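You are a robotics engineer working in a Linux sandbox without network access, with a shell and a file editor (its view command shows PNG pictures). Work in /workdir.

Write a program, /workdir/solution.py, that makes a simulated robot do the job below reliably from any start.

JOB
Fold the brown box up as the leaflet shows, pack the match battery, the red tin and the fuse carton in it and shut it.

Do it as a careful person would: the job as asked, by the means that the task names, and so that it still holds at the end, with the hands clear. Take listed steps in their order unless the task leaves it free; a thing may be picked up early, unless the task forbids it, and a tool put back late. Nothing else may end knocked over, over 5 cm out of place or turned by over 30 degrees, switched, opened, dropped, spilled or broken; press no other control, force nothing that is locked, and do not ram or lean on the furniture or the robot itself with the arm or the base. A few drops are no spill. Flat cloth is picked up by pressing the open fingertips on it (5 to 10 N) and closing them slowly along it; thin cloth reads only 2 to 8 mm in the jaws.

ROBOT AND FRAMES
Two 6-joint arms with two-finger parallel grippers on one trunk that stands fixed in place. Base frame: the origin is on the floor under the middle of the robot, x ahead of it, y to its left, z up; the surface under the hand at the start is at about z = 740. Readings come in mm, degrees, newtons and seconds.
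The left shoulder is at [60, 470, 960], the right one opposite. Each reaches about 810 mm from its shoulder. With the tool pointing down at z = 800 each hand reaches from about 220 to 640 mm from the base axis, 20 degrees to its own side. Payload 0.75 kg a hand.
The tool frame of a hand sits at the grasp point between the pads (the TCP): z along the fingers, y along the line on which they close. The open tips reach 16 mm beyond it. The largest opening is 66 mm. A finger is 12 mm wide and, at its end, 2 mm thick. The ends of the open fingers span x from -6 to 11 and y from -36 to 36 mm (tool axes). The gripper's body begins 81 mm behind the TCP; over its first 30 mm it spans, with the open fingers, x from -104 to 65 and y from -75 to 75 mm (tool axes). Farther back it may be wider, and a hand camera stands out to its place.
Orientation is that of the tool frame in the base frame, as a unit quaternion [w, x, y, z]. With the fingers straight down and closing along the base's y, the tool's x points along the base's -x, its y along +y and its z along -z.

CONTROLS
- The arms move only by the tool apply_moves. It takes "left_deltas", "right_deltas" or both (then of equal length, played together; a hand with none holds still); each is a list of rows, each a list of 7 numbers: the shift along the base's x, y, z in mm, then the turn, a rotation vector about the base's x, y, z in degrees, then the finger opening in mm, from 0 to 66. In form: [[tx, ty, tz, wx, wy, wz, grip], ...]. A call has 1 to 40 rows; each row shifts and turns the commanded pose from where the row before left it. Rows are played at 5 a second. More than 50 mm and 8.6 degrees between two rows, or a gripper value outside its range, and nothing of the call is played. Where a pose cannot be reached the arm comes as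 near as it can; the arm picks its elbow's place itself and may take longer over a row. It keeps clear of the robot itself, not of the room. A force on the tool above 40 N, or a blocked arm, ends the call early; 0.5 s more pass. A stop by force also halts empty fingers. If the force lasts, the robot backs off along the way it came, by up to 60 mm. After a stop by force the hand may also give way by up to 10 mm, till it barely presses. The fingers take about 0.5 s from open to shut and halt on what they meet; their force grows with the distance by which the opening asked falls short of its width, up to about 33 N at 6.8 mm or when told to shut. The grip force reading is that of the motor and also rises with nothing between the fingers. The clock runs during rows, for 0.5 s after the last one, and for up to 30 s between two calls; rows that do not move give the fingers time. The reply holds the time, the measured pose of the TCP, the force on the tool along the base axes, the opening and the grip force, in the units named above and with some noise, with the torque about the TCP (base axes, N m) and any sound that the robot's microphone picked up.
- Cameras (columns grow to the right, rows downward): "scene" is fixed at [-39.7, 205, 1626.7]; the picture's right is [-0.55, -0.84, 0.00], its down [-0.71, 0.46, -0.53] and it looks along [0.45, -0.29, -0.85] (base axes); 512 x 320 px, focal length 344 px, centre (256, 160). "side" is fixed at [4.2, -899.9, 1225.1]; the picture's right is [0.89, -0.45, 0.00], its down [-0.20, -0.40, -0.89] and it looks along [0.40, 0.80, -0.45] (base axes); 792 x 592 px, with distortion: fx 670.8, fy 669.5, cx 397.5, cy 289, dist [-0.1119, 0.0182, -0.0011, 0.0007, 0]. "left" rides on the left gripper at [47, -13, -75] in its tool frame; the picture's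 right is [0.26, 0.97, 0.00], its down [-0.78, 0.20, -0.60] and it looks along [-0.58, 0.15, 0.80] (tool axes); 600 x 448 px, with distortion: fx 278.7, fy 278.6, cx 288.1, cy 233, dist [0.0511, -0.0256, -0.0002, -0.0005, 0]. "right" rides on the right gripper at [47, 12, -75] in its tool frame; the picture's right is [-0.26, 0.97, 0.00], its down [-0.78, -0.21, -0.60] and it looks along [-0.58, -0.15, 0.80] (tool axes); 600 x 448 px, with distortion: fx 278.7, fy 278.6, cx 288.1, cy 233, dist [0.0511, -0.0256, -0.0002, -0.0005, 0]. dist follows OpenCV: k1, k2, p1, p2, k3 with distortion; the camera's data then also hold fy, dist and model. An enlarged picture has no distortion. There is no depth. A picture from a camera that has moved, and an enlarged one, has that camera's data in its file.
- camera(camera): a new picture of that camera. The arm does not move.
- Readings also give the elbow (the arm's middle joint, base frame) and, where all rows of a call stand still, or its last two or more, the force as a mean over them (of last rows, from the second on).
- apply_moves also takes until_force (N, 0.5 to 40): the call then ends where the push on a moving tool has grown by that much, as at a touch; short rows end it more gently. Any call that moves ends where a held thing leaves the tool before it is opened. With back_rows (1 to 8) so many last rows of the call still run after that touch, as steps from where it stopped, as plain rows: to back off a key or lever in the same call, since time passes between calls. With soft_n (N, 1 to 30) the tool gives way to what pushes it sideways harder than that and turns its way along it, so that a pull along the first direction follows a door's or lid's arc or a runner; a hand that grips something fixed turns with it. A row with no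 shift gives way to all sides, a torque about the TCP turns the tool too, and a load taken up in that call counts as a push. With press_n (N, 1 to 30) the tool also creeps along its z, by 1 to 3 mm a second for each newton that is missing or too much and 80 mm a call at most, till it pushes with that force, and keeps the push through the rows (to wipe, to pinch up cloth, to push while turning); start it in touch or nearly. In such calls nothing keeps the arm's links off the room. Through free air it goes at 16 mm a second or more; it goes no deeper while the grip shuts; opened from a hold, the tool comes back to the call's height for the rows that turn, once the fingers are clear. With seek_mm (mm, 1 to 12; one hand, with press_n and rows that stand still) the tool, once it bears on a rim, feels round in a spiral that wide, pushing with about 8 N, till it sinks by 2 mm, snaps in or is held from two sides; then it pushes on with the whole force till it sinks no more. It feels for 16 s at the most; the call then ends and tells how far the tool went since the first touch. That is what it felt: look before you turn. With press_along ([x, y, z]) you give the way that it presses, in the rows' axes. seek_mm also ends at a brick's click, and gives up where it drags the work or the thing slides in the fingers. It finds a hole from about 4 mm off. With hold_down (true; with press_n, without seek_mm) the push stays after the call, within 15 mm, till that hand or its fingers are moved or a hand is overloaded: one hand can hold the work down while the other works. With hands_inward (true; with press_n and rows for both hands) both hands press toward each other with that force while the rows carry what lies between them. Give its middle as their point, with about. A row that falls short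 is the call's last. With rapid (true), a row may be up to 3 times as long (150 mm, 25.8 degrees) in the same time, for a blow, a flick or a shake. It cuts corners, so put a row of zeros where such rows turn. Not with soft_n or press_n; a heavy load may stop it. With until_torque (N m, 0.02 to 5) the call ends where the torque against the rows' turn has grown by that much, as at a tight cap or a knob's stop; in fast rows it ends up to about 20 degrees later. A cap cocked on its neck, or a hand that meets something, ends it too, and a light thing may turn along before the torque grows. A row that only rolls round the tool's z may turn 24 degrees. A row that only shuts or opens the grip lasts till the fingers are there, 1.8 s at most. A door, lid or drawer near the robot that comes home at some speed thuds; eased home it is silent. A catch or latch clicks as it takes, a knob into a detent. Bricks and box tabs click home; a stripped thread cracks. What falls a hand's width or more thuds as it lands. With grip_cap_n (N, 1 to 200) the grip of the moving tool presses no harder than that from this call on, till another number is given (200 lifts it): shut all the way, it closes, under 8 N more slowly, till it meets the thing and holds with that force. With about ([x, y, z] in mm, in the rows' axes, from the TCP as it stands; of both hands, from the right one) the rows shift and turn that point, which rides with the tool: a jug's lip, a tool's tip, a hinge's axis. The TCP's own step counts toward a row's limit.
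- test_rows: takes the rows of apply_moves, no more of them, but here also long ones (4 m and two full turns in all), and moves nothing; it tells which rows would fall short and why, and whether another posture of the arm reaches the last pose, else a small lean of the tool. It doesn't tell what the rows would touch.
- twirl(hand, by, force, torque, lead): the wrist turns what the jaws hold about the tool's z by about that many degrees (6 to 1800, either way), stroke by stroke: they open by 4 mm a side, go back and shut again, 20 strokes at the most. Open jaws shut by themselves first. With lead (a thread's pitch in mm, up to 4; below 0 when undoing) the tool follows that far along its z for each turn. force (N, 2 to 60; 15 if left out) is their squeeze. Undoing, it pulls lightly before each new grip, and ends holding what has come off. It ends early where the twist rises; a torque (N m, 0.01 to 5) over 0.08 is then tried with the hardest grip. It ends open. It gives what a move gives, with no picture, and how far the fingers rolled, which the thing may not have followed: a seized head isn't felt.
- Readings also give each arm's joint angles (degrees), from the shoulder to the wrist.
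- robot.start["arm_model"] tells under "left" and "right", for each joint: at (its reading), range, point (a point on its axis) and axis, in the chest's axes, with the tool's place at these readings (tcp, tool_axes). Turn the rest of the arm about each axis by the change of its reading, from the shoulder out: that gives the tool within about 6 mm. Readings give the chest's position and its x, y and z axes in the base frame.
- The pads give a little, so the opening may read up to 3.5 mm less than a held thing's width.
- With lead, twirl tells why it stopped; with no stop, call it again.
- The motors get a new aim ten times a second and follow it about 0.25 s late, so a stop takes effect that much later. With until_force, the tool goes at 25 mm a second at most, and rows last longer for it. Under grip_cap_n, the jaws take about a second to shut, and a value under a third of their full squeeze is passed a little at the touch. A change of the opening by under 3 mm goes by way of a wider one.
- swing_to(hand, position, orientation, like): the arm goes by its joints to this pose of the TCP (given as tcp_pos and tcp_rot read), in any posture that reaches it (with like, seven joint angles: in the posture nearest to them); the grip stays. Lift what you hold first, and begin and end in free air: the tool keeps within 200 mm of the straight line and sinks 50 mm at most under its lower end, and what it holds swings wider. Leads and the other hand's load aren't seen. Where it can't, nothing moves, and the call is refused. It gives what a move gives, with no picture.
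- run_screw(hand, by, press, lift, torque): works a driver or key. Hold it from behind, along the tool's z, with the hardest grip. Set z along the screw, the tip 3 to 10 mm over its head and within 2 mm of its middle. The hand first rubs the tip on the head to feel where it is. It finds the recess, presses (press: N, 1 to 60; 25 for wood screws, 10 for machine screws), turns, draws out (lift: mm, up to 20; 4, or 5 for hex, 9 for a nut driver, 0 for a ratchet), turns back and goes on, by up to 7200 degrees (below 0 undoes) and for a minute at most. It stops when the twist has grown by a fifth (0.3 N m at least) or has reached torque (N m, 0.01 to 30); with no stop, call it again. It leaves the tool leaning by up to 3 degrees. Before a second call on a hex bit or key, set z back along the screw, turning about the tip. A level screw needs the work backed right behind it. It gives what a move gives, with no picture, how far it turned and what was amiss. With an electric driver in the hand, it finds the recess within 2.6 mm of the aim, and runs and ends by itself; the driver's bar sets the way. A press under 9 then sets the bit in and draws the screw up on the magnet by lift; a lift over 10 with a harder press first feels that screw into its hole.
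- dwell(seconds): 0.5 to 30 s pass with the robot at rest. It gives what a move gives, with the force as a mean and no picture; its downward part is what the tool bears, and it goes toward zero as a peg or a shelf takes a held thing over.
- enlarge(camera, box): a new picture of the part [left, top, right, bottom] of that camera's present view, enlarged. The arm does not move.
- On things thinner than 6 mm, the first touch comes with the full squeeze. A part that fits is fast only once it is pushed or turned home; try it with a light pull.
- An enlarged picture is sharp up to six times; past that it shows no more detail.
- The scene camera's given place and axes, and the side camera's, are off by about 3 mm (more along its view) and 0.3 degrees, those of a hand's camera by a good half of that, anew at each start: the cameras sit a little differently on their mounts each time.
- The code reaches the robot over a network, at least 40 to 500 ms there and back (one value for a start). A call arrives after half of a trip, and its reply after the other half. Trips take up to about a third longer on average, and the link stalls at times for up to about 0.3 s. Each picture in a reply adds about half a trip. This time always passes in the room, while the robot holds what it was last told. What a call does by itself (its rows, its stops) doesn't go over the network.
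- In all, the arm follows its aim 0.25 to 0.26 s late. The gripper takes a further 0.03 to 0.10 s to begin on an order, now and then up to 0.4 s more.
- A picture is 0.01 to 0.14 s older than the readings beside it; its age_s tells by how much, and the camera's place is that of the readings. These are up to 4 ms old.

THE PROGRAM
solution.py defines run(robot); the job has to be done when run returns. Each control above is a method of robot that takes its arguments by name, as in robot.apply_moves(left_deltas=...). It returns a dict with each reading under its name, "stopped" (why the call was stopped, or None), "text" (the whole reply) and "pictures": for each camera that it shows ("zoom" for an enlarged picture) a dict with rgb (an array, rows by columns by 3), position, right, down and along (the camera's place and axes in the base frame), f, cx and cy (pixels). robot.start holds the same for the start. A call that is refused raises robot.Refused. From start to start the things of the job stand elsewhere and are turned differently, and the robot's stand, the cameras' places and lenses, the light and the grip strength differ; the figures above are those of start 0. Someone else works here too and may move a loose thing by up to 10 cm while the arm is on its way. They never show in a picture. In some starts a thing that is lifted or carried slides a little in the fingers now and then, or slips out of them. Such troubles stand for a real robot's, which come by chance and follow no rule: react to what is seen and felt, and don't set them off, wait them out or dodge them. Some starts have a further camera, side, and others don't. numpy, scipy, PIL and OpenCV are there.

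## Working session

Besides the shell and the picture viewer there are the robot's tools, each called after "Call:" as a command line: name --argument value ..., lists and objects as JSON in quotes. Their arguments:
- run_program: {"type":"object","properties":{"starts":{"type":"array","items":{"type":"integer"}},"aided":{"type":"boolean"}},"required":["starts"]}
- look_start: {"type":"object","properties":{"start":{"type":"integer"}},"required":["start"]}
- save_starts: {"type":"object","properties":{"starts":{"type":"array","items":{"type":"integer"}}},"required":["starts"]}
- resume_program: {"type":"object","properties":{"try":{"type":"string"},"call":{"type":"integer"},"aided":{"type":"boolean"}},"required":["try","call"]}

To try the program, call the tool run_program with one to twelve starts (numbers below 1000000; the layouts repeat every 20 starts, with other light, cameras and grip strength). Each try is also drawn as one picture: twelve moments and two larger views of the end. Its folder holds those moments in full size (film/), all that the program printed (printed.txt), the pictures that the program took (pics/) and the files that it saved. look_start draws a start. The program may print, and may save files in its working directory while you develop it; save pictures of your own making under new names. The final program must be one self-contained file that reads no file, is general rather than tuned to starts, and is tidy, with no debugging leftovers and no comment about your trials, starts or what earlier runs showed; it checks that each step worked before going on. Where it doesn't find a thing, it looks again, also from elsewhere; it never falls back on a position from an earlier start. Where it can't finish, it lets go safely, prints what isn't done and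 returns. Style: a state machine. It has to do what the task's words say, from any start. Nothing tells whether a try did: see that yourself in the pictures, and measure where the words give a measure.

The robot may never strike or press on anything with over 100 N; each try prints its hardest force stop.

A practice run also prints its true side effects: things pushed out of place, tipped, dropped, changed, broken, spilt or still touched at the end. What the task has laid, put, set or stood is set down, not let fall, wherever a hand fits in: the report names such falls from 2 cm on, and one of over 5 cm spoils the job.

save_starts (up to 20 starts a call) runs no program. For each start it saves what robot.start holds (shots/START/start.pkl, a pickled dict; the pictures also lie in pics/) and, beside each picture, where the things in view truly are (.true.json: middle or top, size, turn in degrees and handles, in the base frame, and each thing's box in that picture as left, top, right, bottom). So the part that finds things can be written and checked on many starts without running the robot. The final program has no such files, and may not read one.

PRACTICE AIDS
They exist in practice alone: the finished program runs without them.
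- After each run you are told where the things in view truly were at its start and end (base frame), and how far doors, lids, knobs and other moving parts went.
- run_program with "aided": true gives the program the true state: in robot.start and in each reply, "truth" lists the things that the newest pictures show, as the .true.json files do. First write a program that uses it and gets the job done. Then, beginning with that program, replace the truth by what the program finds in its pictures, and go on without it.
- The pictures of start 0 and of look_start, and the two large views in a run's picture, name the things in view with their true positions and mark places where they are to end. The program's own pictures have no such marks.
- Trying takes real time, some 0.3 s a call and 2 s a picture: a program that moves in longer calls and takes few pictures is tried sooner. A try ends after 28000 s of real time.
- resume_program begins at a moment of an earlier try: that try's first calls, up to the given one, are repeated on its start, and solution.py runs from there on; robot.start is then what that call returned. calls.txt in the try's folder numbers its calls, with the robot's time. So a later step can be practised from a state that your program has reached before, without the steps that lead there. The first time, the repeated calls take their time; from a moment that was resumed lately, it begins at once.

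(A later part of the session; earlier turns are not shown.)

View /workdir/my/ends.png

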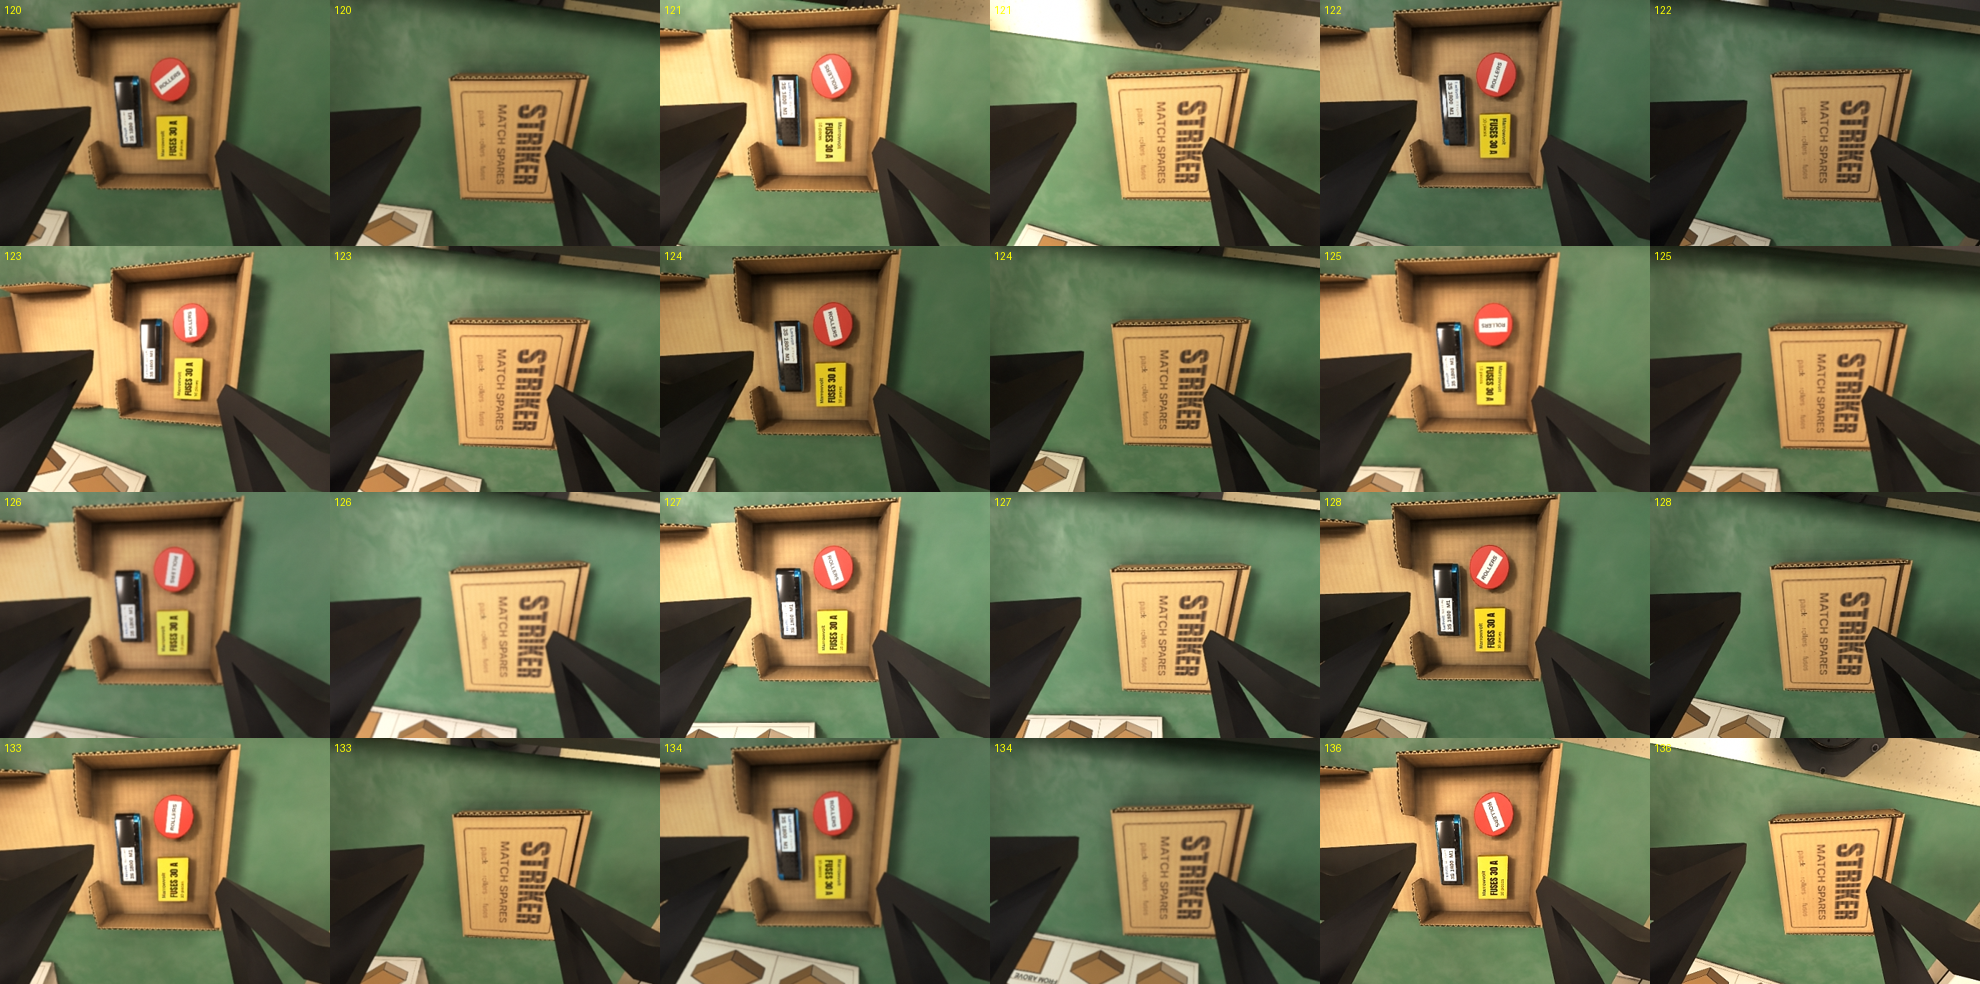

